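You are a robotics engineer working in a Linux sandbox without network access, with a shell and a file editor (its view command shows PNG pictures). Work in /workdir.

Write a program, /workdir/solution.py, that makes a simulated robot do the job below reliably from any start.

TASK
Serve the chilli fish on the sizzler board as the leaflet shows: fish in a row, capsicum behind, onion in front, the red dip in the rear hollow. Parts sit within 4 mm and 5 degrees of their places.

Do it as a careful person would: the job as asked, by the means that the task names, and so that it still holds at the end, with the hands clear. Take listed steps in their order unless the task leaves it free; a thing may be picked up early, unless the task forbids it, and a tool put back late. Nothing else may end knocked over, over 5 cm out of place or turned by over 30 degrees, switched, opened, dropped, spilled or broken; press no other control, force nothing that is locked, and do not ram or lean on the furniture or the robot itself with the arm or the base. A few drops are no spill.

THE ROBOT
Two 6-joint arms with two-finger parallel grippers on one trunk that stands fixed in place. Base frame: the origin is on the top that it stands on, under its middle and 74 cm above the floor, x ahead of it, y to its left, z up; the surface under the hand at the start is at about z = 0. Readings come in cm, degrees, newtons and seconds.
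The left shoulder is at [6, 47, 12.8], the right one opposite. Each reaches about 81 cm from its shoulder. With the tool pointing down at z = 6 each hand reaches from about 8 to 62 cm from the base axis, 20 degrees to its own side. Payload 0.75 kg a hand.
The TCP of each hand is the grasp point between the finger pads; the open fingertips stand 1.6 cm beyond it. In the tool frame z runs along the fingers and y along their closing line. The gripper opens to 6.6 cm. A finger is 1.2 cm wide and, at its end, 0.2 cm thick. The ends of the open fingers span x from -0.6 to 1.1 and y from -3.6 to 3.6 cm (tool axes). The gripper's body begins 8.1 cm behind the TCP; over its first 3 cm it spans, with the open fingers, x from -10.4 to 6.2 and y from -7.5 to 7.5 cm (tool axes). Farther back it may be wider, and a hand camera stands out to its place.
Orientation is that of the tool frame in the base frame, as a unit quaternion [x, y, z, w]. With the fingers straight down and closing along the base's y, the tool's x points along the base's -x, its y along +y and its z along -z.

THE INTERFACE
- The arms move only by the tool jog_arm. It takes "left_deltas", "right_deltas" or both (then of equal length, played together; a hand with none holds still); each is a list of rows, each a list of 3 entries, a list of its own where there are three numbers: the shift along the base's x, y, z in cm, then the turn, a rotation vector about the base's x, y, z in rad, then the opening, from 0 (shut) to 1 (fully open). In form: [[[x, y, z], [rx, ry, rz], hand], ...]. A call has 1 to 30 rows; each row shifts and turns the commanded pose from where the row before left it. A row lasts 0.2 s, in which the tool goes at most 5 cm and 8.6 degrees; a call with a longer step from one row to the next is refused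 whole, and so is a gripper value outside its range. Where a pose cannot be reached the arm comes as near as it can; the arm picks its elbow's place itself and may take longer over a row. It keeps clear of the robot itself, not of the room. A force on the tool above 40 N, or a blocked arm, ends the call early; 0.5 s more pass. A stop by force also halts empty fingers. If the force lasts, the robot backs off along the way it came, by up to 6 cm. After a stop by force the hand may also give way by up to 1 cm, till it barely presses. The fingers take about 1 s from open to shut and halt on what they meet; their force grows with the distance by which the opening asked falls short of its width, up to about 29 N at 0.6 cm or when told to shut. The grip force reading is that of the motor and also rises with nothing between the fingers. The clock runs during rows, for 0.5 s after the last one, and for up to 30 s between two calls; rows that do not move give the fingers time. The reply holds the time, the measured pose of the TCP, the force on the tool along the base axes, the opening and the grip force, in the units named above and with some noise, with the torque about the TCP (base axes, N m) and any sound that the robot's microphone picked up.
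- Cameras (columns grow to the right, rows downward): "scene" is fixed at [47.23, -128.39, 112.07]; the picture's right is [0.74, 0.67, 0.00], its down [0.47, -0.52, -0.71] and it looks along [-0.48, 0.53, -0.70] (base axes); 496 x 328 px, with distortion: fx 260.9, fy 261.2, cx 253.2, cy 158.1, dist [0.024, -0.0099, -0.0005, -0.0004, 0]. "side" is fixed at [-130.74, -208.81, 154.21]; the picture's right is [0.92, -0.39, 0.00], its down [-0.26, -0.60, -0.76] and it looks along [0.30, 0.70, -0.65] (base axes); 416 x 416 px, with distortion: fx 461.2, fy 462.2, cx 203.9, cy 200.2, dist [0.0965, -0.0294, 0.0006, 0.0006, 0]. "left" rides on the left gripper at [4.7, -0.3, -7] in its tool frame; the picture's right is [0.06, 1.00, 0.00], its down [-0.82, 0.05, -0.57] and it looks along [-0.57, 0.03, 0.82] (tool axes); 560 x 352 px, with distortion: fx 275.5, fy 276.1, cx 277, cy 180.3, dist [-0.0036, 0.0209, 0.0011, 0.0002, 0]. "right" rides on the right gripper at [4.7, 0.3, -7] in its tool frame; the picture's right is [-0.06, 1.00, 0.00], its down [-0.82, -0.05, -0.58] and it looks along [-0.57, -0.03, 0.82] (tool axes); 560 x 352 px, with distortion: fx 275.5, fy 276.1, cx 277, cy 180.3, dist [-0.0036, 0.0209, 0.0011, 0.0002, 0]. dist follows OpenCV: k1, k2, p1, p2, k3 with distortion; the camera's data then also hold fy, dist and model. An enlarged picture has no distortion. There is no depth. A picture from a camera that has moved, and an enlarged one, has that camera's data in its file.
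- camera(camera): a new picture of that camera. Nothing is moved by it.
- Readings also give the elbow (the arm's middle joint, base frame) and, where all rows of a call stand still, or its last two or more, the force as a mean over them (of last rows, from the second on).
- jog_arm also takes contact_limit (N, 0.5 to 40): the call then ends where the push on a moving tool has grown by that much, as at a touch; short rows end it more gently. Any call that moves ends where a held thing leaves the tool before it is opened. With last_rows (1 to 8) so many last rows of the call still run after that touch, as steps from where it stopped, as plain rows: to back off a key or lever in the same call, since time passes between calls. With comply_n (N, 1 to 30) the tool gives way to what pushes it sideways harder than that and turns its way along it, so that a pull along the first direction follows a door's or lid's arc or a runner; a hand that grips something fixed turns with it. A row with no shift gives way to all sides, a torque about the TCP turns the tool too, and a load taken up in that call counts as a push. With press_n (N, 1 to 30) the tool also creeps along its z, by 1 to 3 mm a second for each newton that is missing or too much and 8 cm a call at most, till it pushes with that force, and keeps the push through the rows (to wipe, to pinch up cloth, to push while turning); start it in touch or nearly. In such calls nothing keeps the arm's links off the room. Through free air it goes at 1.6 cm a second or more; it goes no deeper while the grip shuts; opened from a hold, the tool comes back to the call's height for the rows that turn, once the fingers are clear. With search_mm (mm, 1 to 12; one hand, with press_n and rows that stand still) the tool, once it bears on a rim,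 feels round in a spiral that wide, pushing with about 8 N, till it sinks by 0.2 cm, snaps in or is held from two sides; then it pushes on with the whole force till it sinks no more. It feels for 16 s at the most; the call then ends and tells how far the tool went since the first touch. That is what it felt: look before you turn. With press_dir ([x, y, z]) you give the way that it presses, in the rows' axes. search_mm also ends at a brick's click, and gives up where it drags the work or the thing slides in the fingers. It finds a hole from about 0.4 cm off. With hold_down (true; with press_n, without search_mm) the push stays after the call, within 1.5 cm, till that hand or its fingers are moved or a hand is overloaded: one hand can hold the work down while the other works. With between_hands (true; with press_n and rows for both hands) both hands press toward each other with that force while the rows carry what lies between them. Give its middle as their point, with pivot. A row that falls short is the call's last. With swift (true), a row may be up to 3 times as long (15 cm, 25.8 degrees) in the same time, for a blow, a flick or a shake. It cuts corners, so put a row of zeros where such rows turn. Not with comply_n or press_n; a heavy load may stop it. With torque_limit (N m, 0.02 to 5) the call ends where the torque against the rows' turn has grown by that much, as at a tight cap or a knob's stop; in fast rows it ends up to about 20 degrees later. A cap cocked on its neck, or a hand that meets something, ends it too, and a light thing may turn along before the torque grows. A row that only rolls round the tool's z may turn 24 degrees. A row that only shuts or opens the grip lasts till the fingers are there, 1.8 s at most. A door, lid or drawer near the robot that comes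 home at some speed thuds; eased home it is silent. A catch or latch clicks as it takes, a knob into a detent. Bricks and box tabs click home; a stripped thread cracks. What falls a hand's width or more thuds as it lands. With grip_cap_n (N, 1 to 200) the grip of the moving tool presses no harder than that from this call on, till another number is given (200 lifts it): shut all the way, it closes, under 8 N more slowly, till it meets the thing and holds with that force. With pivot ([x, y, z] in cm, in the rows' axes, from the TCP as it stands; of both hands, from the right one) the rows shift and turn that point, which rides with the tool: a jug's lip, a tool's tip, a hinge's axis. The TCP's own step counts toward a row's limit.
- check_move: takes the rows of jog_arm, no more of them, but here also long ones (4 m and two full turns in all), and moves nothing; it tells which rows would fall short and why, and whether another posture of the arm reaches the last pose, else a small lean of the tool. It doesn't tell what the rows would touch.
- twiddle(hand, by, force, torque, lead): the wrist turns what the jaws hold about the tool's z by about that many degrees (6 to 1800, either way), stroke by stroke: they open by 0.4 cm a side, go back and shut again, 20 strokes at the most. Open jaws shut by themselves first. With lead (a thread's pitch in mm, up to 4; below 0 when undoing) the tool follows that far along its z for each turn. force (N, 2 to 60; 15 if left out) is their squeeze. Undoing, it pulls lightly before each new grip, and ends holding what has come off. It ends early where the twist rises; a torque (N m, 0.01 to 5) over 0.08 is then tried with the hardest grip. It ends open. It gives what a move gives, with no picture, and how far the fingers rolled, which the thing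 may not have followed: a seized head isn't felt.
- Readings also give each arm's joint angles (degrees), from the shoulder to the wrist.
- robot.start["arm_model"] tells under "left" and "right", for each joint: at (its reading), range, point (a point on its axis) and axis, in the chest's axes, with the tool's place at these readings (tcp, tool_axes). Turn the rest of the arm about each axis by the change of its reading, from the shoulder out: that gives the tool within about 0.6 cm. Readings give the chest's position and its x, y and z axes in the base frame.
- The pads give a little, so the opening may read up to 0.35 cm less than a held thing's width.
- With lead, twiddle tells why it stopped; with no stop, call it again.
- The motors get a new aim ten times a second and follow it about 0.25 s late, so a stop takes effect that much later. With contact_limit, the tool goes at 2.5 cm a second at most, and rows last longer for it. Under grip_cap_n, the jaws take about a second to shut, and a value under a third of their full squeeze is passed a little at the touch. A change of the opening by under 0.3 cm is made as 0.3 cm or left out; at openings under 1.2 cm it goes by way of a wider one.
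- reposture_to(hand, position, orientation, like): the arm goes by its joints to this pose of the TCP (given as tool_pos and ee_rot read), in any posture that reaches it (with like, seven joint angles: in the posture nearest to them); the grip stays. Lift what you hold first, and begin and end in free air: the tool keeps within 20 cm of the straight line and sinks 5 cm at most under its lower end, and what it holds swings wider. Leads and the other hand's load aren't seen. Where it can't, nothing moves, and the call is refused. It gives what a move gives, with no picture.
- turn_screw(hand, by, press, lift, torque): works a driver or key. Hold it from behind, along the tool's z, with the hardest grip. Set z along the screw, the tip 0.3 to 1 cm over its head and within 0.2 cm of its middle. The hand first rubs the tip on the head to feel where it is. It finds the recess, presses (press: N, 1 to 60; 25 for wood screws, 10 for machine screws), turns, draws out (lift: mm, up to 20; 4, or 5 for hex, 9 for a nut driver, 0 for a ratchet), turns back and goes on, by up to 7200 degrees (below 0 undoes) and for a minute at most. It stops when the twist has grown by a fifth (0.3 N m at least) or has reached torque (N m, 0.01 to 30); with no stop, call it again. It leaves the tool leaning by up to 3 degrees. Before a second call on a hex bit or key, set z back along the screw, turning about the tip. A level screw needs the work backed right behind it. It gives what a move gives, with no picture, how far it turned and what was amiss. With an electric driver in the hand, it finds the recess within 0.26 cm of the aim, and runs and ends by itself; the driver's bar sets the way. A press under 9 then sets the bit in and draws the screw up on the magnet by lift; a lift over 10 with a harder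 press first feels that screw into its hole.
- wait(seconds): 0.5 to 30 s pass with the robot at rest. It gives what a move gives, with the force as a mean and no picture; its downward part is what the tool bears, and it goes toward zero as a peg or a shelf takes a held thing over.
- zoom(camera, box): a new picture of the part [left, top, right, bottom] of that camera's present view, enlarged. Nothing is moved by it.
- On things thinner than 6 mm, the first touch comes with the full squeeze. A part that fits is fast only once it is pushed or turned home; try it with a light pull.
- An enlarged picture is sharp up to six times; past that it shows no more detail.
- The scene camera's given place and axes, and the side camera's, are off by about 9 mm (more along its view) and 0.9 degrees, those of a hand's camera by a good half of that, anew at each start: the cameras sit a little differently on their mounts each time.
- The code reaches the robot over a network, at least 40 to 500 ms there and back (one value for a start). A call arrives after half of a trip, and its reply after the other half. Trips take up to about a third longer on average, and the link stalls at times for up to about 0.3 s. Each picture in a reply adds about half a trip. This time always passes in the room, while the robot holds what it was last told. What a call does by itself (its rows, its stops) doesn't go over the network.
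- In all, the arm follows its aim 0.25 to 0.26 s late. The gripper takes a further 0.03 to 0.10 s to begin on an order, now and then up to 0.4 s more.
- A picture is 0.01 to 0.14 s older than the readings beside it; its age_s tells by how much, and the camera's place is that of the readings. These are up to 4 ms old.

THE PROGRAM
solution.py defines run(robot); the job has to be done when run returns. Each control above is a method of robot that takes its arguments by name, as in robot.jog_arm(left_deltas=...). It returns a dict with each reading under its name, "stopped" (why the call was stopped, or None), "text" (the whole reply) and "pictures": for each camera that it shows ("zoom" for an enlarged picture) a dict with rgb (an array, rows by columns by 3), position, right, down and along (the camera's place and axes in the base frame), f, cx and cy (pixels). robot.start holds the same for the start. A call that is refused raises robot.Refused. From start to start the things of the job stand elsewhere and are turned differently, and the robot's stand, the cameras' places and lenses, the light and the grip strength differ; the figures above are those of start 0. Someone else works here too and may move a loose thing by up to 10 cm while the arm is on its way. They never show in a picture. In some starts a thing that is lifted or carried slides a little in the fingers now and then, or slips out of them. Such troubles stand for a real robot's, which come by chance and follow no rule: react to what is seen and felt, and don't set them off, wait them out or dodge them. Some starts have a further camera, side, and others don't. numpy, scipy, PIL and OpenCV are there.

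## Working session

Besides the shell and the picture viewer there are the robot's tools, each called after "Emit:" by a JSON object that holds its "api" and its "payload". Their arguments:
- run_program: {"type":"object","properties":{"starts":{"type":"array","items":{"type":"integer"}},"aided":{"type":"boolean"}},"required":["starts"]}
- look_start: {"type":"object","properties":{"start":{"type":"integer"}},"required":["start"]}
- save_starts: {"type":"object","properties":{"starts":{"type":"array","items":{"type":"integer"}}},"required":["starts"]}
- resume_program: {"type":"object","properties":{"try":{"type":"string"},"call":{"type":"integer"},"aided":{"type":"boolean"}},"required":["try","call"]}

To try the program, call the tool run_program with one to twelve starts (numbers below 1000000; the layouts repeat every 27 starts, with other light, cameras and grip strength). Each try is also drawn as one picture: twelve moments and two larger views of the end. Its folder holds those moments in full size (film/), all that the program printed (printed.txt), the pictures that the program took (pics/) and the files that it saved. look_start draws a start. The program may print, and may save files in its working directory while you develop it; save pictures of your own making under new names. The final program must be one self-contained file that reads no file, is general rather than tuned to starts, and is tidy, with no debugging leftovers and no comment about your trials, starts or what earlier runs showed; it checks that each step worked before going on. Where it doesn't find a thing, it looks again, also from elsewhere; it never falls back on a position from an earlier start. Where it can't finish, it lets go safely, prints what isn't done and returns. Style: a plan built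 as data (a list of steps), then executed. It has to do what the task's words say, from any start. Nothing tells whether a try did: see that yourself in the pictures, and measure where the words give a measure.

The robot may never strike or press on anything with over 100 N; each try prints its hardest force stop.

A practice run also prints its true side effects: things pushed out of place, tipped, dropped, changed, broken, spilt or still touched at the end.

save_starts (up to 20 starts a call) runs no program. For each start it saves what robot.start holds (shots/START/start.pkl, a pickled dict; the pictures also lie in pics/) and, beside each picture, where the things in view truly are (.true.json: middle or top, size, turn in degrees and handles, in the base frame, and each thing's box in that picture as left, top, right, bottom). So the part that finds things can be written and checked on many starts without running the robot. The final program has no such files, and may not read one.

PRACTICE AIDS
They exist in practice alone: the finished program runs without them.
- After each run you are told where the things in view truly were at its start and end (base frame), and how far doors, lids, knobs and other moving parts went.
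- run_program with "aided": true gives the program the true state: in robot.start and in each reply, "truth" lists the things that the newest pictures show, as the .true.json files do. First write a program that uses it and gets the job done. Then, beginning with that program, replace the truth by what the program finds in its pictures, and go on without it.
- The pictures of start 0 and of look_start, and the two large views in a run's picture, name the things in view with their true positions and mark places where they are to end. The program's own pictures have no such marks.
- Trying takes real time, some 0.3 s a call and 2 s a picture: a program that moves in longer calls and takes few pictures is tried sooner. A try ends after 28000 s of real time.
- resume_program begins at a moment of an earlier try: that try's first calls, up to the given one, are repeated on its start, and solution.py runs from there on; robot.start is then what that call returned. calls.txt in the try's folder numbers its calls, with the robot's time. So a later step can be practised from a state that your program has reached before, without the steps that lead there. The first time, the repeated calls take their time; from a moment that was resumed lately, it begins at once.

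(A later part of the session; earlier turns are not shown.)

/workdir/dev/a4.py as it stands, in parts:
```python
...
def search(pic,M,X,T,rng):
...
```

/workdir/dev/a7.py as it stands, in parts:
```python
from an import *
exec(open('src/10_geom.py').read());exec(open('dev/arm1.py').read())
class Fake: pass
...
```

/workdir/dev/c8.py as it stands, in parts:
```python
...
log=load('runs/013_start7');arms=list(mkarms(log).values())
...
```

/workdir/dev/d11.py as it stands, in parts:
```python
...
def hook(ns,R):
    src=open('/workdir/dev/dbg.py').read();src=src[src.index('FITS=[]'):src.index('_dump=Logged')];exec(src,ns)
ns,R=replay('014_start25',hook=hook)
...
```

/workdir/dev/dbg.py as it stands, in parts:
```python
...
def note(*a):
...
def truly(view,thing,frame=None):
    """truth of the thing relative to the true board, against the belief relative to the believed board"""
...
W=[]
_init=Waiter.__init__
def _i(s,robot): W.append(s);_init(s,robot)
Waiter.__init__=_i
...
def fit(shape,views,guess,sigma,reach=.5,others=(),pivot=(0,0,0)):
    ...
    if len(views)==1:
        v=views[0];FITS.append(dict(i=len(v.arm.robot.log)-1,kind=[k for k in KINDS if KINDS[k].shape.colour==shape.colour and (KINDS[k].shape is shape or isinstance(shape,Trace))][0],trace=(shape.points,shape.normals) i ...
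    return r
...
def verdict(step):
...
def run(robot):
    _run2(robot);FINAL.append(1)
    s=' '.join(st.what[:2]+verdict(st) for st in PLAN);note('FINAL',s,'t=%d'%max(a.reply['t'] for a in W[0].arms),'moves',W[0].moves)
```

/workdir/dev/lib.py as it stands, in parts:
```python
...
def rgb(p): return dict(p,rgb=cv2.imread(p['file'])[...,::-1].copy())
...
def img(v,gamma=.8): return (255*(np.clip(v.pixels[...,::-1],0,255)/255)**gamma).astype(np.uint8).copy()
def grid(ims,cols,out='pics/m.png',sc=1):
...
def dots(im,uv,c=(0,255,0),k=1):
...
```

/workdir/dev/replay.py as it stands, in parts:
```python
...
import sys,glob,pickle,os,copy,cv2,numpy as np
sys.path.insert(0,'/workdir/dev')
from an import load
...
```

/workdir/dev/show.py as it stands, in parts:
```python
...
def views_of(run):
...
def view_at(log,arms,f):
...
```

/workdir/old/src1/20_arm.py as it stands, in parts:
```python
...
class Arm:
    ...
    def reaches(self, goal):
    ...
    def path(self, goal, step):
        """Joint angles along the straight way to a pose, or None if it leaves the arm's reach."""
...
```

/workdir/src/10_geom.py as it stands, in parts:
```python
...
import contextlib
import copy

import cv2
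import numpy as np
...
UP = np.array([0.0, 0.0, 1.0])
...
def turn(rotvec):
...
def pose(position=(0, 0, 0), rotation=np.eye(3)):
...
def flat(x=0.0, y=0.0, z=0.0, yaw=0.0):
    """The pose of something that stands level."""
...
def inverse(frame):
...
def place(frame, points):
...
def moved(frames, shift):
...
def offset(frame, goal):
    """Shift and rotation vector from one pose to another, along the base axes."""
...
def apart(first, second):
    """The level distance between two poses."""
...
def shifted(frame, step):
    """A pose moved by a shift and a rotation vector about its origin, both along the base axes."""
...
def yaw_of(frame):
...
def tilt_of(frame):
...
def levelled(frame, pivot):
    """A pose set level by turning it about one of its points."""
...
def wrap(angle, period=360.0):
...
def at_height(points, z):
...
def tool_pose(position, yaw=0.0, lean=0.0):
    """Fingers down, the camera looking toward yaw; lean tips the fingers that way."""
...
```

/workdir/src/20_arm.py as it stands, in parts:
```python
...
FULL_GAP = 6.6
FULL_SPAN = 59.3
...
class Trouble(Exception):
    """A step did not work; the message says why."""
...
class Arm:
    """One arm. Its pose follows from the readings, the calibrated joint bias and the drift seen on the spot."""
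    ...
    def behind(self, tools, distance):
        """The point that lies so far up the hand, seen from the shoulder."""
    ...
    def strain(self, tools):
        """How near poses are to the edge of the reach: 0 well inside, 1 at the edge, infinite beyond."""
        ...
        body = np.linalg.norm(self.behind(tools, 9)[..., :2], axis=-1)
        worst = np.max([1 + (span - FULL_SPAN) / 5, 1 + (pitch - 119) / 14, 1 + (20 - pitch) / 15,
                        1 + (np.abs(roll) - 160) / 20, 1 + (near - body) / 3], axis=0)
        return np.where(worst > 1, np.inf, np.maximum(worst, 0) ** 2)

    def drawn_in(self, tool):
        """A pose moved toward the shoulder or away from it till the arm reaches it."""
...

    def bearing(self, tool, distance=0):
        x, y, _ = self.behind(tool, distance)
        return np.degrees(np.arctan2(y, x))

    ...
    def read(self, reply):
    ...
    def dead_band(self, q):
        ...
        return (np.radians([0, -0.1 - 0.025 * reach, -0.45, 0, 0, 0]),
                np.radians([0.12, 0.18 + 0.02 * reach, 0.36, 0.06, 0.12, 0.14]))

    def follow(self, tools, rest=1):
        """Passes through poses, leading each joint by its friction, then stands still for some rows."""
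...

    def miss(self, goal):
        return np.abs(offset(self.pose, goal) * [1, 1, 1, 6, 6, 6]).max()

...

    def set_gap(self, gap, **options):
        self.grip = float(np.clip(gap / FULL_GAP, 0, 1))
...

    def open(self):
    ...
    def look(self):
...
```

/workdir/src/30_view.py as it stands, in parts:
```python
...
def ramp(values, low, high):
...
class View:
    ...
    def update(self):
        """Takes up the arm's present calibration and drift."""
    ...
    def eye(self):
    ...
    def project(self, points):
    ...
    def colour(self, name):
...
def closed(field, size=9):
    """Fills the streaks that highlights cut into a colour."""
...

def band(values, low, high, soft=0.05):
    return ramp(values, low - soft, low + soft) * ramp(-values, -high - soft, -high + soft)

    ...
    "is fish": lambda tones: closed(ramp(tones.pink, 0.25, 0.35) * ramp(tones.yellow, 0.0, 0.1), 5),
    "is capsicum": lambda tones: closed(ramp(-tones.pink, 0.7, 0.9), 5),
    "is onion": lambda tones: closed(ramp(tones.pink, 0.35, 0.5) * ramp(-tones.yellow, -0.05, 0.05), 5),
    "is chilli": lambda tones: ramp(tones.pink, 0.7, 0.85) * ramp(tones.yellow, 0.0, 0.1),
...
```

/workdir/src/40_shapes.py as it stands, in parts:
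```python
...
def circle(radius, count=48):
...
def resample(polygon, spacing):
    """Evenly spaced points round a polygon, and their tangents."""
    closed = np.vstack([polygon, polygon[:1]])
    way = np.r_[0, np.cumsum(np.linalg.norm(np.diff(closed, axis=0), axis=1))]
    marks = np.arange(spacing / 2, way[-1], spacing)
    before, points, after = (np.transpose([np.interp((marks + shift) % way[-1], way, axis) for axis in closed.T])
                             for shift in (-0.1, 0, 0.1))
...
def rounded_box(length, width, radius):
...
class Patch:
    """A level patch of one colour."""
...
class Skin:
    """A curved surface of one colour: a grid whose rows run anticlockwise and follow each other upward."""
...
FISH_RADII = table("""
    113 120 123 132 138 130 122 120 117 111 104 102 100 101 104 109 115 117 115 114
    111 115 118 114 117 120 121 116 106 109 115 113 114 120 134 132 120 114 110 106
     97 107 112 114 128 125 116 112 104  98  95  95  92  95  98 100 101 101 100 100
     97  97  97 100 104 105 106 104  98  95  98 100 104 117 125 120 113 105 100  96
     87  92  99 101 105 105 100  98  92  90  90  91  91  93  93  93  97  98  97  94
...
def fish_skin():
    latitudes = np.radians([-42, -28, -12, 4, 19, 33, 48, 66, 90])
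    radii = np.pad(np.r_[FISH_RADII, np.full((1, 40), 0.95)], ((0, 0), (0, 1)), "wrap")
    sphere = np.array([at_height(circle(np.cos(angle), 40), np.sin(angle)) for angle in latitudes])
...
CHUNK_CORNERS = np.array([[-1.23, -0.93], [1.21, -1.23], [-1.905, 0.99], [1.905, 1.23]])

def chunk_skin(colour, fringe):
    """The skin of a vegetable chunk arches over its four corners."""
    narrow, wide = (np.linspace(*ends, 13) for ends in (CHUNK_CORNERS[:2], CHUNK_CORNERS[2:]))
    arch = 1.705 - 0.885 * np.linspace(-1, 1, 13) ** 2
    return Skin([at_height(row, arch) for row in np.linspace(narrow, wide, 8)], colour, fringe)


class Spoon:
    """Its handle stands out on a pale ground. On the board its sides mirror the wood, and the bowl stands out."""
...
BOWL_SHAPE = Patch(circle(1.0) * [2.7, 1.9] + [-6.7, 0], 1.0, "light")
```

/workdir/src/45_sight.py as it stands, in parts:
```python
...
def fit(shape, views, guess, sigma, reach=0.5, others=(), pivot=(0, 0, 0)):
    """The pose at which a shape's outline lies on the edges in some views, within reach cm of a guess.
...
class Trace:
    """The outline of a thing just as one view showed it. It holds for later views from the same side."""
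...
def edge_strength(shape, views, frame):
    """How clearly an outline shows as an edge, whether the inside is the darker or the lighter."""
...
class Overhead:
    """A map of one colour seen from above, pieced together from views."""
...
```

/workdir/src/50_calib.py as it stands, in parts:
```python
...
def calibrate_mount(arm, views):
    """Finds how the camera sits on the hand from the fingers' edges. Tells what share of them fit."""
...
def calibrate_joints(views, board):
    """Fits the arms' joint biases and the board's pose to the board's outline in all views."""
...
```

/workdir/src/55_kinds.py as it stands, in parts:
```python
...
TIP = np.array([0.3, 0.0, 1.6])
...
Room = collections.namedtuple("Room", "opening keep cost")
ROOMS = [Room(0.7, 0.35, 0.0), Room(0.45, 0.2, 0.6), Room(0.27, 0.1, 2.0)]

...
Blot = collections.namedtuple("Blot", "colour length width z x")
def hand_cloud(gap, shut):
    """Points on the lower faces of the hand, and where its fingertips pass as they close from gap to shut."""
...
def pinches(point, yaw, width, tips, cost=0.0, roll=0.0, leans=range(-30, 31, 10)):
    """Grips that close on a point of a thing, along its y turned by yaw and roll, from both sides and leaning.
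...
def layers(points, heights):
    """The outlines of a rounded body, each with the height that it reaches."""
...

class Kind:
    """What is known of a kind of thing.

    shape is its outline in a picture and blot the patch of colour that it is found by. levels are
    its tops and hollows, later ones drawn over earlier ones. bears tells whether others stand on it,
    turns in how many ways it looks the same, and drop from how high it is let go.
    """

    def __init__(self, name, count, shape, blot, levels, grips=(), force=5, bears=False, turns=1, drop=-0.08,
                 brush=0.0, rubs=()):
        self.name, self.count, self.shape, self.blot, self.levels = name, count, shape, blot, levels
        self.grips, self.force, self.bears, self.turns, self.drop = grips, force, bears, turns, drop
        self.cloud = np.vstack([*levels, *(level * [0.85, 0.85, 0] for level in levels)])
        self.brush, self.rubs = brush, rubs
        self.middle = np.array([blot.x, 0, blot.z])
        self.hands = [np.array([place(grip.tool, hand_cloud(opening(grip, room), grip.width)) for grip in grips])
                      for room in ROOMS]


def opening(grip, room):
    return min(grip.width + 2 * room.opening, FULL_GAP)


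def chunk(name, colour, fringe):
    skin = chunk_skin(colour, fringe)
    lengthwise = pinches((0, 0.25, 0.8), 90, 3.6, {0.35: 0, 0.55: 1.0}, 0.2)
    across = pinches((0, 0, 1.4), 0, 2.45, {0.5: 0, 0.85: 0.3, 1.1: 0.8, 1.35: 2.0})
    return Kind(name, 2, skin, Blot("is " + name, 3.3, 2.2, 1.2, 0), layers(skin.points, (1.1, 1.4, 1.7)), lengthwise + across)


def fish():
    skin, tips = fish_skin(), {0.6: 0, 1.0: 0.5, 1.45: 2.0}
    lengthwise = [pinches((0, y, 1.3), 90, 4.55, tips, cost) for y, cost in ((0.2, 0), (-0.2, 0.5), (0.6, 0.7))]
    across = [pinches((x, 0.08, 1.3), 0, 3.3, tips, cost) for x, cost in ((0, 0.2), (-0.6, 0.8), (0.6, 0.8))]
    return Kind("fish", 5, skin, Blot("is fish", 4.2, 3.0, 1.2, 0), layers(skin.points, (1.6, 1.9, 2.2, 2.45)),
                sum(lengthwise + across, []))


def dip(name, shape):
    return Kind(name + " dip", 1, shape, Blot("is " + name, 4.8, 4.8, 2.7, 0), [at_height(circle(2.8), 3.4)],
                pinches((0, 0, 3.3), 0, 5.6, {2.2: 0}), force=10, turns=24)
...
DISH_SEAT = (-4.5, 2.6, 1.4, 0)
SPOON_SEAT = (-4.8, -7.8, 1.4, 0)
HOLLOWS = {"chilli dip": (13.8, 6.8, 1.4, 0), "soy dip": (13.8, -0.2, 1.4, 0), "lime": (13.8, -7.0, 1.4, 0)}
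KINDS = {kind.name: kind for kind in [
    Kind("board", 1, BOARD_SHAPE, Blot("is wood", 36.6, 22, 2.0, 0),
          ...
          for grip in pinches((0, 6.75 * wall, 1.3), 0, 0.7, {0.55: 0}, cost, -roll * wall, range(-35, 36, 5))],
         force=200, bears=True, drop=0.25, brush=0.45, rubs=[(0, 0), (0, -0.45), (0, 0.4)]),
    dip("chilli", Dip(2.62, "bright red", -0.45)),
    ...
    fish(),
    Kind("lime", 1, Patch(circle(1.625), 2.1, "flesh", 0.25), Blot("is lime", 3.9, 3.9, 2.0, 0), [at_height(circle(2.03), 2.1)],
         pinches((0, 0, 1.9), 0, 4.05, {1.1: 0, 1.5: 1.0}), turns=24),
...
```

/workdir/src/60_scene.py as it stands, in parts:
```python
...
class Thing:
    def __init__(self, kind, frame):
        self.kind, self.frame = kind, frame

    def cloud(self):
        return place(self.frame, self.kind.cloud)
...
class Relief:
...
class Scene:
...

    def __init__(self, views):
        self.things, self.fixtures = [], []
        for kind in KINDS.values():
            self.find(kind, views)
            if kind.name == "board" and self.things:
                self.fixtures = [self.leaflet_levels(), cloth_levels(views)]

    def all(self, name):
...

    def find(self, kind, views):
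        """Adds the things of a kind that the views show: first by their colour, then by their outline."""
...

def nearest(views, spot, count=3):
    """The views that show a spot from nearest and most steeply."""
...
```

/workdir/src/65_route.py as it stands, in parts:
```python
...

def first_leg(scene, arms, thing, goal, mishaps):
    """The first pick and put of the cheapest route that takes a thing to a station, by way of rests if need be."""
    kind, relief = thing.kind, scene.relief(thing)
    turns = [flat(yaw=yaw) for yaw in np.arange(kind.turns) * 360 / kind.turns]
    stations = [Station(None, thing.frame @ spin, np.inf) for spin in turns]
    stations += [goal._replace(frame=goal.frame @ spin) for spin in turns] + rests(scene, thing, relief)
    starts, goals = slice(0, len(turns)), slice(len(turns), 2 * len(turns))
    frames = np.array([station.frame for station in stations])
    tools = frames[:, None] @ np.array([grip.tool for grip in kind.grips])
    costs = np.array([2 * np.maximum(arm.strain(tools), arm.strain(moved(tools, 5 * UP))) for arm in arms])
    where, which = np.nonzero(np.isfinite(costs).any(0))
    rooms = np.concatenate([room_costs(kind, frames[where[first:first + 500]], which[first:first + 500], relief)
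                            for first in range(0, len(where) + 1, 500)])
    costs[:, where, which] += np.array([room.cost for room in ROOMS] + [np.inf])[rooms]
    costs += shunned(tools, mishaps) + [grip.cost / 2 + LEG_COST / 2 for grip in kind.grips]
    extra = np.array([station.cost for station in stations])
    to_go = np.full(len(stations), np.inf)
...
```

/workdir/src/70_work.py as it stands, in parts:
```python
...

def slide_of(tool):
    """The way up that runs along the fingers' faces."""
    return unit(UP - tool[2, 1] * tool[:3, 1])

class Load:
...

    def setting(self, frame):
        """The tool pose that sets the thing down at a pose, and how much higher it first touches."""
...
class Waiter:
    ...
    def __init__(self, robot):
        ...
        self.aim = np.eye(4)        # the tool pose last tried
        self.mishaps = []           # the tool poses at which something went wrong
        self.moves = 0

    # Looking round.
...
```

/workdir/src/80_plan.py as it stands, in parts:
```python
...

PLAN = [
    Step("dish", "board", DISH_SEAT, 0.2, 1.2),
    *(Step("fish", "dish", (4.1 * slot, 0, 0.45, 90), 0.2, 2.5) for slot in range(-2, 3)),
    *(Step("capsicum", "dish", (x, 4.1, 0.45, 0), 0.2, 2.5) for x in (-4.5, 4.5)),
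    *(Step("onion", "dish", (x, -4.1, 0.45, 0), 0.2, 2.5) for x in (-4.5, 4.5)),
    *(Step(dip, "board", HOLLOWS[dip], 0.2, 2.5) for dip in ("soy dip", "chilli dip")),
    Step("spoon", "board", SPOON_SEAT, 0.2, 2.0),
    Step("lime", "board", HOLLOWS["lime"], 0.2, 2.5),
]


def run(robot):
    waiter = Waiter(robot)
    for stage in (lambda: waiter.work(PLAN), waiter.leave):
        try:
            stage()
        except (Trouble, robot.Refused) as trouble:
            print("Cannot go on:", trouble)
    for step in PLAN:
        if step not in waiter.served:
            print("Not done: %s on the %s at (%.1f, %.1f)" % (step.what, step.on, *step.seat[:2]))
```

View /workdir/pics/m.png

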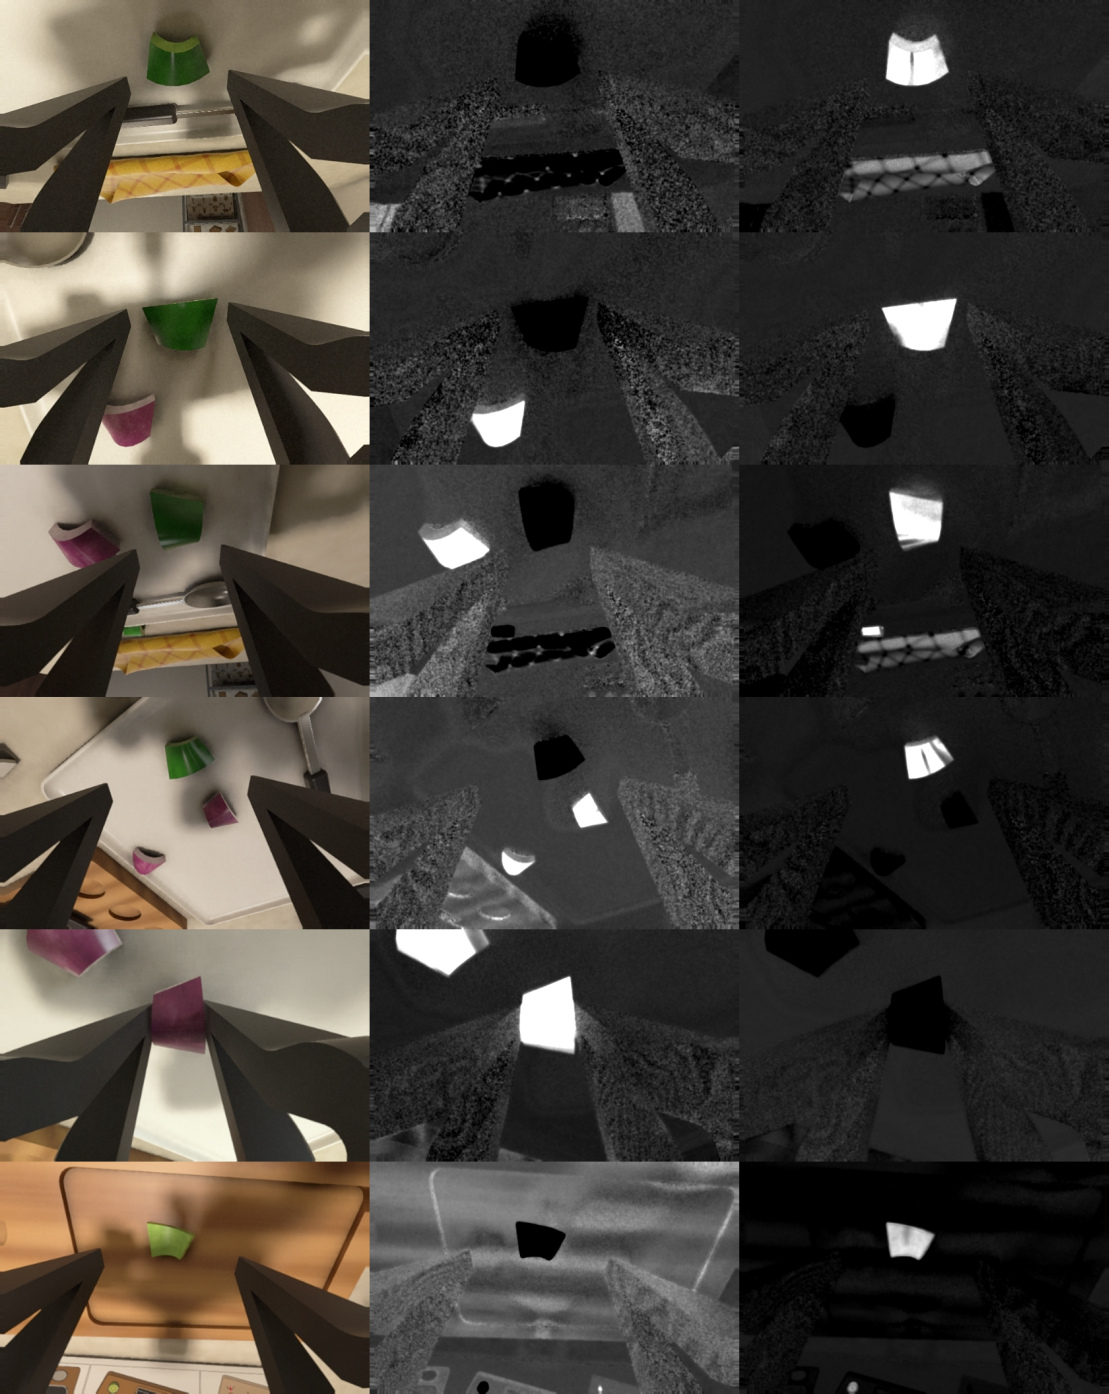

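```bash
cd /workdir; python3 - <<'E'
import re
def sub(f,a,b,n=1):
    s=open(f).read();assert s.count(a)>=1,(f,a);open(f,'w').write(s.replace(a,b) if n==0 else s.replace(a,b,n))
f='src/40_shapes.py'
sub(f,'''    closed = np.vstack([polygon, polygon[:1]])
    way = np.r_[0, np.cumsum(np.linalg.norm(np.diff(closed, axis=0), axis=1))]''','''    loop = np.vstack([polygon, polygon[:1]])
    way = np.r_[0, np.cumsum(np.linalg.norm(np.diff(loop, axis=0), axis=1))]''')
sub(f,'for axis in closed.T])','for axis in loop.T])')
sub(f,'''    latitudes = np.radians([-42, -28, -12, 4, 19, 33, 48, 66, 90])
    radii = np.pad(np.r_[FISH_RADII, np.full((1, 40), 0.95)], ((0, 0), (0, 1)), "wrap")''','''    latitudes = np.radians([-90, -54, -42, -28, -12, 4, 19, 33, 48, 66, 90])
    radii = np.r_[np.outer([1.0, 1.22], np.ones(40)), FISH_RADII, np.full((1, 40), 0.95)]
    radii = np.pad(radii, ((0, 0), (0, 1)), "wrap")''')
sub(f,'''def chunk_skin(colour, fringe):
    """The skin of a vegetable chunk arches over its four corners."""
    narrow, wide = (np.linspace(*ends, 13) for ends in (CHUNK_CORNERS[:2], CHUNK_CORNERS[2:]))
    arch = 1.705 - 0.885 * np.linspace(-1, 1, 13) ** 2
    return Skin([at_height(row, arch) for row in np.linspace(narrow, wide, 8)], colour, fringe)
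''','''def chunk_arch(length=1.0, top=1.705, fall=0.885):
    """The skin of a vegetable chunk arches over its four corners."""
    narrow, wide = (np.linspace(*ends, 13) for ends in (CHUNK_CORNERS[:2], CHUNK_CORNERS[2:]))
    arch = top - fall * np.linspace(-1, 1, 13) ** 2
    return np.array([at_height(row * [length, 1], arch) for row in np.linspace(narrow, wide, 8)])


def chunk_body(colour, inner=(0.8, 1.0, 0.9)):
    """A whole chunk: a tube of skin and inner face, shut at both ends."""
    skin, inner = chunk_arch(), chunk_arch(*inner)
    skin, inner = (np.r_[(skin + inner)[:1] / 2, face, (skin + inner)[-1:] / 2] for face in (skin, inner))
    return Skin(np.hstack([skin, inner[:, ::-1], skin[:, :1]]), colour, 0.0)


class Posed:
    """A shape at some pose in its frame."""

    def __init__(self, shape, lie):
        self.shape, self.lie, self.colour, self.fringe = shape, lie, shape.colour, shape.fringe

    def outline(self, view, frame):
        points, normals = self.shape.outline(view, frame @ self.lie)
        return place(self.lie, points), normals
''')
sub('src/55_kinds.py','skin = chunk_skin(colour, fringe)','skin = Skin(chunk_arch(), colour, fringe)')
f='src/30_view.py'
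sub(f,'''closed(ramp(-tones.pink, 0.7, 0.9), 5),''','''closed(ramp(-tones.pink, 0.35, 0.7), 5),''')
sub(f,'''    "is onion": lambda tones: closed(ramp(tones.pink, 0.35, 0.5) * ramp(-tones.yellow, -0.05, 0.05), 5),''','''    "is onion": onion_map,''')
sub(f,'''def band(values''','''def onion_map(tones):
    """More purple than the picture at large, as both the skin and the pale flesh are."""
    lit = ramp(tones.rgb[..., 0], 45, 65) * (tones.hidden < 0.5)
    purple = cv2.GaussianBlur(0.6 * tones.pink - 0.44 * tones.yellow, (0, 0), 1.0)
    ground = np.clip(np.percentile(purple[lit > 0.5], 75), -0.08, 0.05) if (lit > 0.5).sum() > 500 else 0.0
    flesh = ramp(purple - ground, 0.02, 0.12) * lit * ramp(-tones.yellow, -0.3, -0.2)
    return closed(np.maximum(flesh, ramp(tones.pink, 0.35, 0.5) * ramp(-tones.yellow, -0.05, 0.05)), 5)


def band(values''')
E
cat > dev/x6.py <<'E'
from show import *
from scipy.optimize import minimize
run=glob.glob('runs/018*')[0];log,arms,F=views_of(run)
import re
D=[]
for l in open(run+'/notes.txt'):
    if not l.startswith('SEE cap'): continue
    i=int(l.split()[-1]);m=re.search(r'\] (-?[\d.]+) (\d+) \[',l);c=np.array(eval(re.search(r'\[.*?\]',l).group()))
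    f=[f for f in F if f['i']==i][0];v=view_at(log,arms,f)
    T=[t for t in log[i]['out']['truth'] if 'board' in t['name']];tb=T[0] if T else tb
    p=place(f['found'][0]@inverse(flat(*tb['centre'][:2],0,tb['yaw'])),c)
    roll={412:90,422:171,432:-90}.get(i,int(m.group(2)))
    if i<460: D.append((i,v,flat(*p,float(m.group(1)))@pose(rotation=turn([np.radians(roll),0,0]))@pose((0,0,-.85))))
def test(inner,show=False):
    sh=chunk_body('is capsicum',inner);S=[];I=[]
    for i,v,fr in D:
        for _ in range(2): r=fit(sh,[v],fr,(.4,.4,.1,.1,.1,.1),.6,(),(0,0,.85));fr=r.frame
        S.append(r.share)
        if show:
            im=cv2.resize(img(v),None,fx=3,fy=3,interpolation=cv2.INTER_CUBIC);P,N=sh.outline(v,fr);dots(im,v.project(place(fr,P)),(255,0,0),3);u=(v.project(place(fr,[0,0,.85]))*3).astype(int);I.append(im[max(u[1]-150,0):u[1]+150,u[0]-150:u[0]+150])
    if show: grid(I,4)
    return np.array(S)
best=max(((test(x).mean(),x) for x in [(a,b,c) for a in(.7,.8,.9) for b in(.85,1.0,1.15) for c in(.6,.8,1.0)]))
print(best,test(best[1],True))
E
python3 dev/x6.py 2>&1 | tail
```

```text
(np.float64(0.8885907943457397), (0.9, 1.0, 0.8)) [0.889 0.906 0.813 0.907 0.862 0.927 0.917]
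```

View /workdir/pics/m.png

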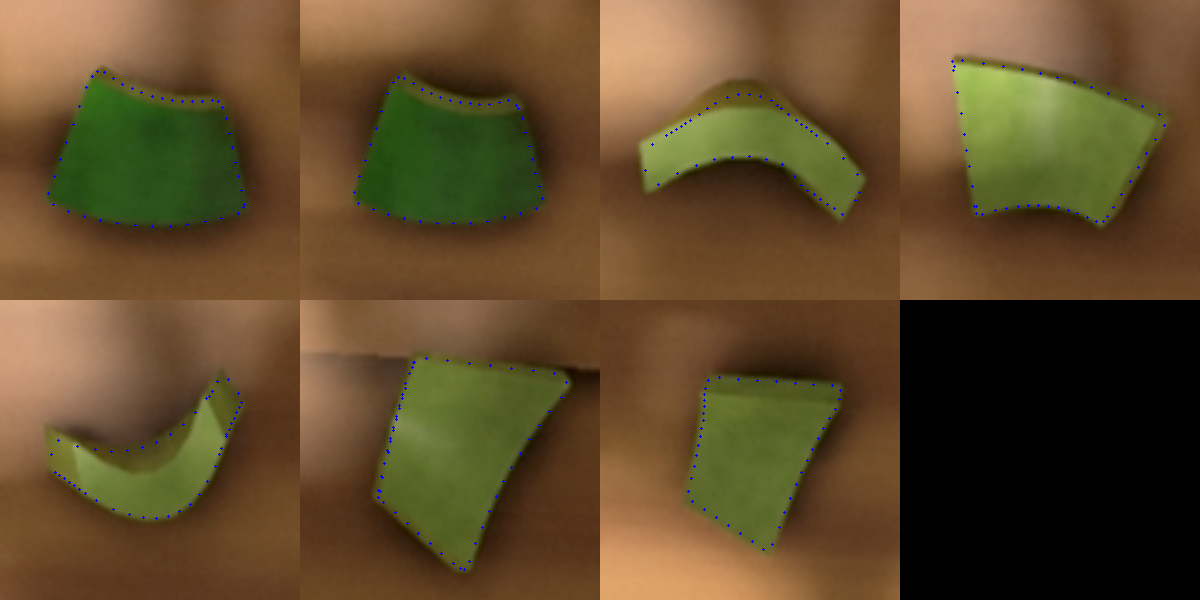

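```bash
cd /workdir; cp -r src old/src_017b; cat > dev/ed.py <<'E'
def sub(f,a,b):
    f='/workdir/src/'+f if '/' not in f else f
    s=open(f).read();assert s.count(a)==1,(f,s.count(a),a);open(f,'w').write(s.replace(a,b))
def cut(f,a,z,b):
    """replace from a up to (not including) z"""
    f='/workdir/src/'+f if '/' not in f else f
    s=open(f).read();assert s.count(a)==1,(f,s.count(a),a);i=s.index(a);j=s.index(z,i+1) if z else len(s);open(f,'w').write(s[:i]+b+s[j:])
E
python3 - <<'E'
import sys;sys.path.insert(0,'/workdir/dev')
from ed import *
sub('40_shapes.py','''def chunk_body(colour, inner=(0.8, 1.0, 0.9)):''','''def chunk_body(colour):''')
sub('40_shapes.py','chunk_arch(*inner)','chunk_arch(0.87, 1.0, 0.83)')
sub('30_view.py','ramp(-tones.pink, 0.35, 0.7), 5)','ramp(-tones.pink, 0.33, 0.67), 5)')
f='20_arm.py'
sub(f,'''        worst = np.max([1 + (span - FULL_SPAN) / 5, 1 + (pitch - 119) / 14, 1 + (20 - pitch) / 15,
                        1 + (np.abs(roll) - 160) / 20, 1 + (near - body) / 3], axis=0)
''','''        inward = -self.sign * self.bearing(tools, self.hand)
        worst = 1 + np.max([(span - FULL_SPAN) / 5, (pitch - 119) / 14, (20 - pitch) / 15, (np.abs(roll) - 160) / 20,
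                            (near - body) / 3, (inward - 75) / 8], axis=0)
''')
sub(f,'''    def bearing(self, tool, distance=0):
        x, y, _ = self.behind(tool, distance)
''','''    def bearing(self, tools, distance=0):
        x, y, _ = np.moveaxis(self.behind(tools, distance), -1, 0)
''')
sub(f,'np.radians([0.12, 0.18 + 0.02 * reach, 0.36, 0.06, 0.12, 0.14])','np.radians([0.09, 0.18 + 0.02 * reach, 0.31, 0.03, 0.06, 0.07])')
cut(f,'    def miss(self, goal):','    def set_gap','''    def eased(self, goal):
        """A goal without a last small lift, which the shoulder's friction would spoil."""
        rise = goal[2, 3] - self.pose[2, 3]
        return moved(goal, -rise * UP) if 0 < rise < 0.3 else goal

    def miss(self, goal):
        return np.abs(offset(self.pose, self.eased(goal)) * [1, 1, 1, 6, 6, 6]).max()

    def go(self, goal, step=3.0, within=1.0, tries=3):
        """Moves straight to a pose, by step cm a row, and tries again till it is within so many cm."""
        for _ in range(tries):
            self.follow(self.way(self.eased(goal), step)[1:], 1 if within > 0.3 else 4)
            if self.miss(goal) < within:
                return
        if self.miss(goal) > within + 1.2:
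            raise Trouble("the %s hand does not get where it should" % self.side)

    def glide(self, goal, step):
        """Moves straight toward a pose, as far as the arm reaches."""
        self.follow([self.drawn_in(tool) for tool in self.way(goal, step)[1:]])

''')

f='55_kinds.py'
sub(f,'ROOMS = [Room(0.7, 0.35, 0.0), Room(0.45, 0.2, 0.6), Room(0.27, 0.1, 2.0)]','ROOMS = [Room(0.7, 0.35, 0.0), Room(0.45, 0.2, 0.6), Room(0.27, 0.1, 2.0), Room(0.2, 0.0, 7.0)]')
cut(f,'class Kind:','def dip(name','''class Kind:
    """What is known of a kind of thing.

    shape is its outline in a picture and blot the patch of colour that it is found by. levels are its
    tops and hollows, later ones drawn over earlier ones. bears tells whether others stand on it, and
    turns in how many ways it looks the same. A kind that may tumble has a body, which is its shape from
    all sides, and lies, the turns from which the search for its pose begins. A kind that is seated in a
    hollow may brush the hollow's edge with the fingers, is rubbed to and fro till it sinks in, and is
    let go from a small drop.
    """

    def __init__(self, name, count, shape, blot, levels, grips=(), force=5, bears=False, turns=1, body=None, lies=(),
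                 brush=0.0, rubs=(), drop=0.0):
        self.name, self.count, self.shape, self.blot, self.levels = name, count, shape, blot, levels
        self.grips, self.force, self.bears, self.turns = grips, force, bears, turns
        self.body, self.lies, self.brush, self.rubs, self.drop = body, lies, brush, rubs, drop
        self.cloud = np.vstack([*levels, *(level * [0.85, 0.85, 0] for level in levels)])
        self.middle = np.array([blot.x, 0, blot.z])
        self.hands = [np.array([place(grip.tool, hand_cloud(opening(grip, room), grip.width)) for grip in grips])
                      for room in ROOMS]


class Tumbled(Kind):
    """A thing of a kind that has come to lie at a pose in its level frame. It is taken by its ends."""

    def __init__(self, kind, lie):
        grip = kind.grips[0]
        self.lie, self.points = lie, place(lie, kind.cloud if kind.turns > 1 else kind.body.points)
        pinch, top, leans = place(lie, grip.pinch), self.points[:, 2].max(), range(-45, 40, 10)
        tips = {max(pinch[2] - 0.7, 0.3): 0, max(pinch[2] - 0.3, 0.5): 0.8}
        ends = pinches(pinch, 90, grip.width - 0.1, tips, leans=leans)
        sides = pinches(self.points.mean(0), 0, np.ptp(self.points[:, 1]), tips, 3.0)
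        super().__init__(kind.name, 0, Posed(kind.body, lie), kind.blot._replace(z=place(lie, kind.middle)[2]),
                         layers(self.points, (top - 0.6, top - 0.3, top)), ends + sides)

    def righted(self, most):
        """Its pose over a floor when it is rolled toward upright, by so many degrees at the most."""
        roll = np.clip(np.arctan2(self.lie[1, 2], self.lie[2, 2]), *np.radians([-most, most]))
        frame = pose(rotation=turn([roll, 0, 0])) @ pose(-self.middle)
        return moved(frame, (0.1 - place(frame, self.points)[:, 2].min()) * UP)


def opening(grip, room):
    return min(grip.width + 2 * room.opening, FULL_GAP)


def lies(sides, tilts):
    """Turns by some rolls and pitches, each way round."""
    return [flat(yaw=side) @ pose(rotation=turn(np.radians([*tilt, 0]))) for side in sides for tilt in tilts]


PIECE_LIES = lies((0, 180), [(roll, 0) for roll in range(0, 360, 45)] + [(0, 35), (0, -35)])


def chunk(name, colour, fringe):
    skin = Skin(chunk_arch(), colour, fringe)
    lengthwise = pinches((0, 0.25, 0.8), 90, 3.6, {0.35: 0, 0.55: 1.0}, 0.2)
    across = pinches((0, 0, 1.4), 0, 2.45, {0.5: 0, 0.85: 0.3, 1.1: 0.8, 1.35: 2.5})
    return Kind(name, 2, skin, Blot("is " + name, 3.3, 2.2, 1.2, 0), layers(skin.points, (1.1, 1.4, 1.7)),
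                lengthwise + across, body=chunk_body("is " + name), lies=PIECE_LIES)


def fish():
    skin, tips = fish_skin(), {0.6: 0, 1.0: 0.6, 1.45: 4.0}
    lengthwise = [pinches((0, y, 1.3), 90, 4.55, tips, cost) for y, cost in ((0.2, 0), (-0.2, 0.5), (0.6, 0.7))]
    across = [pinches((x, 0.08, 1.3), 0, 3.3, tips, cost) for x, cost in ((0, 0.2), (-0.6, 0.8), (0.6, 0.8))]
    return Kind("fish", 5, skin, Blot("is fish", 4.2, 3.0, 1.2, 0), layers(skin.points, (1.6, 1.9, 2.2, 2.45)),
                sum(lengthwise + across, []), body=skin, lies=PIECE_LIES)


def lime():
    face = Patch(circle(1.625), 2.1, "flesh", 0.25)
    return Kind("lime", 1, face, Blot("is lime", 3.9, 3.9, 2.0, 0), [at_height(circle(2.03), 2.1)],
                pinches((0, 0, 1.9), 0, 4.05, {1.1: 0, 1.5: 1.0}), turns=24, body=face,
                lies=lies([0], [(0, 0)]) + lies((0, 90, 180, 270), [(28, 0)]))


def spoon():
    handle = [pinches((x, 0, 0.9), 0, 1.4, {0.4: 0, 0.75: 1.0, 1.1: 2.5}, cost) for x, cost in ((2.3, 0), (3.8, 1.0))]
    neck = [pinches((x, 0, 0.7), 0, 0.75, {0.45: 0}, 2.5) for x in (-1.0, -2.8)]
    levels = [at_height(rounded_box(6, 0.75, 0.3) + [-2, 0], 1.2), at_height(circle(1.0) * [2.7, 1.9] + [-6.7, 0], 1.2),
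              at_height(rounded_box(8.7, 1.35, 0.2) + [5.03, 0], 1.42)]
    return Kind("spoon", 1, Spoon(), Blot("is handle", 8.6, 1.6, 1.0, 5.03), levels, sum(handle + neck, []), force=15)


''')
cut(f,'    Kind("lime", 1, Patch(circle(1.625)',']}','''    lime(),
    spoon(),
''')
sub(f,'force=200, bears=True, drop=0.25, brush=0.45, rubs=[(0, 0), (0, -0.45), (0, 0.4)]),','force=200, bears=True, brush=0.45, rubs=[(0, 0), (0, -0.45), (0, 0.4)], drop=0.25),')

f='60_scene.py'
sub(f,'''    def __init__(self, kind, frame):
        self.kind, self.frame = kind, frame
''','''    def __init__(self, kind, frame):
        self.kind, self.frame = kind, frame
        self.upright = not kind.lies        # whether it is known not to have tumbled
''')
sub(f,'''    def __init__(self, views):
        self.things, self.fixtures = [], []
        for kind in KINDS.values():
            self.find(kind, views)
            if kind.name == "board" and self.things:
                self.fixtures = [self.leaflet_levels(), cloth_levels(views)]
''','''    def __init__(self, views, before=None):
        self.things, self.fixtures = [], before.fixtures if before else []
        for kind in KINDS.values():
            self.find(kind, views, before.all(kind.name) if before else [])
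            if self.all("board") and not self.fixtures:
                shoulders = [at_height(circle(13) + view.arm.shoulder[:2], 1.1) for view in (views[0], views[-1])]
                self.fixtures = [shoulders, self.leaflet_levels(), cloth_levels(views)]
''')
cut(f,'    def find(self, kind, views):','def nearest(views','''    def patches(self, kind, views, besides=None):
        """The free patches that have a kind's colour and size, each with its score."""
        blot, found = kind.blot, []
        floor = Relief([thing.levels() for thing in self.bearers(kind)]).top(Overhead.grid)
        overhead = Overhead(views, blot.colour, ndimage.median_filter(floor, 7) + blot.z)
        if not kind.grips:
            sweeps = [range(-135, -45, 3), range(-45, 45, 3)]
        else:
            sweeps = [[0] if kind.turns > 2 else range(0, 180, 5 if blot.length > 6 else 20)]
        for yaws in sweeps:
            found += [(frame, score) for frame, score in overhead.find(blot.length, blot.width, yaws, kind.count + 8)
                      if score > 0.3 and not self.taken(kind, frame, besides)][:kind.count + 1]
        return found

    def find(self, kind, views, earlier):
        """Adds the things of a kind that the views show: where they last were, or else where their colour is."""
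        fits = [self.refine(kind, thing.frame, views) for thing in earlier]
        candidates = [(found.share ** 2, found.frame) for found in fits if found.share > 0.5]
        note("keep", kind.name, np.array([found.share for found in fits]))  #DBG
        if sum(found.share > 0.7 for found in fits) < kind.count:
            for patch, score in self.patches(kind, views):
                found = self.settle(kind, patch, views)
                note("find", kind.name, "%.2f" % score, patch[:2, 3], "%.2f" % found.share)  #DBG
                if found.share > 0.45:
                    candidates.append((score * found.share, found.frame))
                elif kind.lies:
                    candidates.append((score * 0.35, patch))
        for _, frame in sorted(candidates, key=lambda candidate: -candidate[0]):
            if len(self.all(kind.name)) < kind.count and not self.taken(kind, frame @ flat(kind.blot.x)):
                self.things.append(Thing(kind, self.standing(kind, frame)))

    def taken(self, kind, patch, besides=None):
        """Whether a patch of colour belongs to a fixture or to a thing already found."""
        spot = patch[:3, 3]
        if self.fixtures and Relief(self.fixtures).top(spot) > (0 if kind.name in ("dish", "lime") else 1):
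            return True
        for thing in self.things:
            may_lie_on = kind.name != "spoon" or thing.kind.name != "dish" if thing.kind.bears else \\
                kind.lies is thing.kind.lies is PIECE_LIES
            if thing is not besides and (thing.kind is kind or not may_lie_on) and thing.outside(spot) < 0.3:
                return True
        return False

    def refine(self, kind, frame, views):
        """Fits a kind's outline near a pose, in the views that show that place best."""
        chosen = nearest(views, place(frame, kind.middle), 3 if kind.grips else 10)
        for reach in (1.0, 0.5):
            found = fit(kind.shape, chosen, self.standing(kind, frame), (1, 1, 0.1, 0.005, 0.005, 0.3), reach,
                        self.in_front(Thing(kind, frame)), kind.middle)
            frame = found.frame
        return found

    def settle(self, kind, patch, views):
        """Fits a kind's outline, either way round, to a patch of its colour."""
        fits = [self.refine(kind, patch @ flat(yaw=side) @ flat(-kind.blot.x), views)
                for side in ((0, 180) if kind.turns == 1 else (0,))]
        if kind.name == "spoon":
            return max(fits, key=lambda found: edge_strength(
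                BOWL_SHAPE, nearest(views, place(found.frame, BOWL_SHAPE.points.mean(0))), found.frame))
        return max(fits, key=lambda found: found.share)

    def examine(self, thing, views):
        """Finds, from some close views, how a thing lies that may have tumbled."""
        kind, fits = thing.kind, []
        patches = [patch for patch, _ in self.patches(kind, views, thing) if apart(patch, thing.frame) < 4]
        if not patches:
            raise Trouble("the %s is not where it was" % kind.name)
        others = [other.cloud() for other in self.things if other.kind.turns > 2 and other is not thing]
        for lie in kind.lies:
            frame = self.standing(kind, patches[0]) @ pose(kind.middle) @ lie @ pose(-kind.middle)
            for reach in (1.0, 0.5):
                found = fit(kind.body, views, frame, (0.8, 0.8, 0.6, 0.3, 0.3, 0.3), reach, others, kind.middle)
                frame = found.frame
            fits.append(found)
        found = max(fits, key=lambda found: found.share + 0.03 * (tilt_of(found.frame) < 12))
        note("   examine", kind.name, "best %.2f tilt %d" % (found.share, tilt_of(found.frame)), "upright %.2f" % max([0] + [f.share for f in fits if tilt_of(f.frame) < 12]), found.frame[:3, 3], truly(views[-1], thing, found.frame))  #DBG
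        if found.share < 0.5:
            raise Trouble("it cannot be made out how the %s lies" % kind.name)
        axis = found.frame[:3, 0] if kind.turns == 1 else np.cross(UP, found.frame[:3, 2])
        level = flat(*place(found.frame, kind.middle), np.degrees(np.arctan2(axis[1], axis[0])))
        thing.frame = self.standing(kind, level)
        lie = inverse(thing.frame) @ found.frame
        thing.upright = tilt_of(lie) < 12 and lie[2, 3] < 0.7
        if not thing.upright:
            thing.kind = Tumbled(kind, lie)

    def align(self, view, bearer, spot):
        """Corrects the arm's drift so that, round a spot, a bearer shows where it is known to stand. Gives the doubt."""
        pivot = place(inverse(bearer.frame), spot)
        found = fit(bearer.kind.shape, [view], bearer.frame, (0.3, 0.3, 0.15, 0.01, 0.01, 0.01), 0.8,
                    self.in_front(bearer), pivot)
        note("   align", bearer.kind.name, "%.2f %d %.2f" % found[1:], offset(bearer.frame @ pose(pivot), found.frame @ pose(pivot)) * [1, 1, 1, 57, 57, 57])  #DBG
        if bearer.kind.name == "tray":
            if found.count < 40 or np.linalg.norm(place(found.frame, pivot) - spot) > 0.6:
                return np.inf
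        elif found.share < 0.4 and found.count > 30:
            raise Trouble("the %s is not where it was" % bearer.kind.name)
        if found.share < 0.55:
            return np.inf
        view.arm.drift = bearer.frame @ inverse(found.frame) @ view.arm.drift
        view.update()
        return found.doubt

    def sight(self, thing, view, reach=0.7, search=False):
        """Fits a standing thing in a view, where it was last seen or, with search, a little to any side."""
        kind, fits = thing.kind, []
        sigma = (0.6, 0.6, 0.12, 0.01, 0.01, 0.2 if kind.turns == 1 else 0.001)
        for shift in at_height(np.r_[[[0, 0]], circle(0.9, 6)[:6 * search]], 0):
            fits.append(fit(kind.shape, [view], moved(thing.frame, shift), sigma, reach, self.in_front(thing), kind.middle))
            if fits[-1].share > 0.68:
                break
        return max(fits, key=lambda found: found.share)


''')

f='65_route.py'
cut(f,'def first_leg(',None,'''def first_leg(scene, arms, thing, goal, mishaps):
    """The first pick and put of the cheapest route that takes a thing to a station, by way of rests if need be.

    A tumbled thing is rolled over on a tray instead.
    """
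    kind, relief = thing.kind, scene.relief(thing)
    turns = [flat(yaw=yaw) for yaw in np.arange(kind.turns) * 360 / kind.turns]
    between = rests(scene, thing, relief)
    if isinstance(kind, Tumbled):
        ends = [Station(rest.bearer, rest.frame @ kind.righted(most), cost) for most, cost in ((80, 0), (66, 1.5))
                for rest in between if rest.bearer.kind.name == "tray" and relief.top(rest.frame[:3, 3], 4.0) < 0.5]
    else:
        ends = [goal._replace(frame=goal.frame @ spin) for spin in turns]
    stations = [Station(None, thing.frame @ spin, np.inf) for spin in turns] + ends + between
    starts, goals = slice(0, len(turns)), slice(len(turns), len(turns) + len(ends))
'''+open('/workdir/src/65_route.py').read().split('slice(len(turns), 2 * len(turns))\n')[1])
E
cat > /tmp/w.py <<'E'
import sys;sys.path.insert(0,'/workdir/dev')
from ed import *
f='70_work.py'
cut(f,'    def setting(self, frame):',None,'''    def held(self):
        return self.arm.gap > 0.2 and "left the tool" not in (self.arm.reply["stopped"] or "")

    def setting(self, frame):
        """The tool pose that sets the thing down at a pose, and how much higher it first touches."""
        kind, held = self.thing.kind, self.grip.tool @ self.hold
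        level = levelled(held, self.grip.pinch)
        if kind.turns > 1:
            return frame @ pose(-level[:3, 3]) @ self.grip.tool, 0.0
        tool = frame @ inverse(level) @ self.grip.tool
        return tool, place(frame, kind.cloud)[:, 2].min() - place(tool, self.cloud())[:, 2].min()


class Waiter:
    """Serves things with both arms, one arm at a time."""

    def __init__(self, robot, plan):
        self.arms = [Arm(robot, side) for side in ("left", "right")]
        self.plan, self.scene, self.load = plan, None, None
        self.served = {}                        # the steps that are done, each with its thing
        self.passed = set()                     # the steps that have been done at some time
        self.spent = collections.Counter()      # the moves and troubles of each step
        self.aim = np.eye(4)                    # the tool pose last tried
        self.mishaps = []                       # the tool poses at which something went wrong

    # Looking round.

    def stand(self, arm, x, y, yaw, lean):
        arm.drift = np.eye(4)
        goal = tool_pose((x, arm.sign * y, 23), arm.sign * yaw, lean)
        if self.scene is None:
            arm.glide(goal, 3.0)
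        else:
            self.travel(arm, goal)

    def park(self, arm):
        if apart(arm.pose, flat(PARK[0], arm.sign * PARK[1])) > 3:
            self.stand(arm, *PARK)

    def sweep(self, places):
        views = []
        for arm in self.arms:
            self.take_over(arm)
            for spot in places:
                self.stand(arm, *spot)
                arm.open()
                views.append(arm.look())
        return views

    def calibrate(self):
        """Finds how the cameras sit and how far the joints' readings are off. Gives the views taken."""
        for arm in self.arms:
            arm.bias = np.zeros(6)
        views = self.sweep(SURVEYS[0])
        for arm in self.arms:
            share = calibrate_mount(arm, [view for view in views if view.arm is arm])
            note("mount", arm.side, "%.2f" % share)  #DBG
            if share < 0.6:
                raise Trouble("the %s camera does not show the fingers as it should" % arm.side)
        for view in views:
            view.update()
        board, score = Overhead(views, "is wood", 2.0).find(36.6, 22, range(-180, 0, 3), 1)[0]
        if score < 0.3:
            raise Trouble("the board is not to be seen")
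        for arm in self.arms[::-1]:
            self.take_over(arm)
            for x, y, z in BOARD_LOOKS:
                spot, target = place(flat(*board[:3, 3]), [(x, arm.sign * y, z), (0, arm.sign * 4, 2)])
                toward = target - spot
                lean = np.clip(np.degrees(np.arctan2(np.hypot(*toward[:2]) + 4, 7 - toward[2])) - 28, -12, 15)
                goal = arm.drawn_in(tool_pose(spot, np.degrees(np.arctan2(toward[1], toward[0])), lean))
                if arm.strain(moved(goal, -0.5 * UP)) <= 1 or arm.strain(goal) <= 1:
                    arm.glide(goal, 3.0)
                    views.append(arm.look())
        board, shares = calibrate_joints(views, board)
        note("board", board[:2, 3], yaw_of(board), np.array(shares), *(np.degrees(arm.bias) for arm in self.arms))  #DBG
        if np.percentile(shares, 35) < 0.55:
            raise Trouble("the views of the board do not agree")
        return views

    def survey(self):
        """Takes in the whole scene anew; looks again from elsewhere if something is missing."""
        views = self.sweep(SURVEYS[0]) if self.scene else self.calibrate()
        before, self.scene = self.scene, Scene(views, self.scene)
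        if self.scene.missing():
            self.scene = Scene(views + self.sweep(SURVEYS[1]), before)
        note("SURVEY, missing", self.scene.missing())  #DBG
        self.served = {step: thing for step in self.served if self.scene.all(step.on)
                       for thing in self.scene.all(step.what) if self.error(step, thing.frame) < 2}

    def align(self, view, bearer, spot):
        """Aligns a view with a bearer round a spot; a served dish helps with the board. Gives the doubt."""
        for dish in self.scene.all("dish"):
            if bearer.kind.name == "board" and dish in self.served.values():
                self.scene.align(view, dish, spot)
        return self.scene.align(view, bearer, spot)

    def anchor(self, view, thing, seen, height):
        """Corrects the arm's drift so that a thing is seen where it is known to be, and measures those round it."""
        spot = place(thing.frame, thing.kind.middle)
        view.arm.drift = moved(view.arm.drift, (spot - place(seen, thing.kind.middle)) * [1, 1, height])
        view.update()
        for other in self.scene.things:
            if other not in (thing, *self.served.values()) and not other.kind.bears and other.outside(spot) < 6:
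                near = self.scene.sight(other, view, 0.4)
                if near.share > 0.6:
                    other.frame = self.scene.standing(other.kind, near.frame)

    def measure(self, view, thing):
        """Finds where a thing stands. The doubt of the fit that it gives includes that about the thing's bearer."""
        bearer = self.scene.bearer_of(thing)
        doubt = self.align(view, bearer, place(thing.frame, thing.kind.middle))
        found = self.scene.sight(thing, view, search=True)
        note("   measure", thing.kind.name, "%.2f %d %.2f" % found[1:], found.frame[:3, 3], "%.1f" % yaw_of(found.frame), truly(view, thing, found.frame))  #DBG
        on_tray = bearer.kind.name == "tray"
        if found.share > 0.55:
            thing.frame = self.scene.standing(thing.kind, found.frame)
            self.anchor(view, thing, found.frame, on_tray or np.isinf(doubt))
        return found._replace(doubt=0.0 if on_tray else min(max(found.doubt, doubt), 1.0))

    def home(self, arm, thing):
        """Finds where the hand is against a thing that it is about to take. Gives the view."""
        kind, view, bearer = thing.kind, arm.look(), self.scene.bearer_of(thing)
        spot = place(thing.frame, kind.middle)
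        aligned = bearer.kind.name != "tray" and self.align(view, bearer, spot) < np.inf
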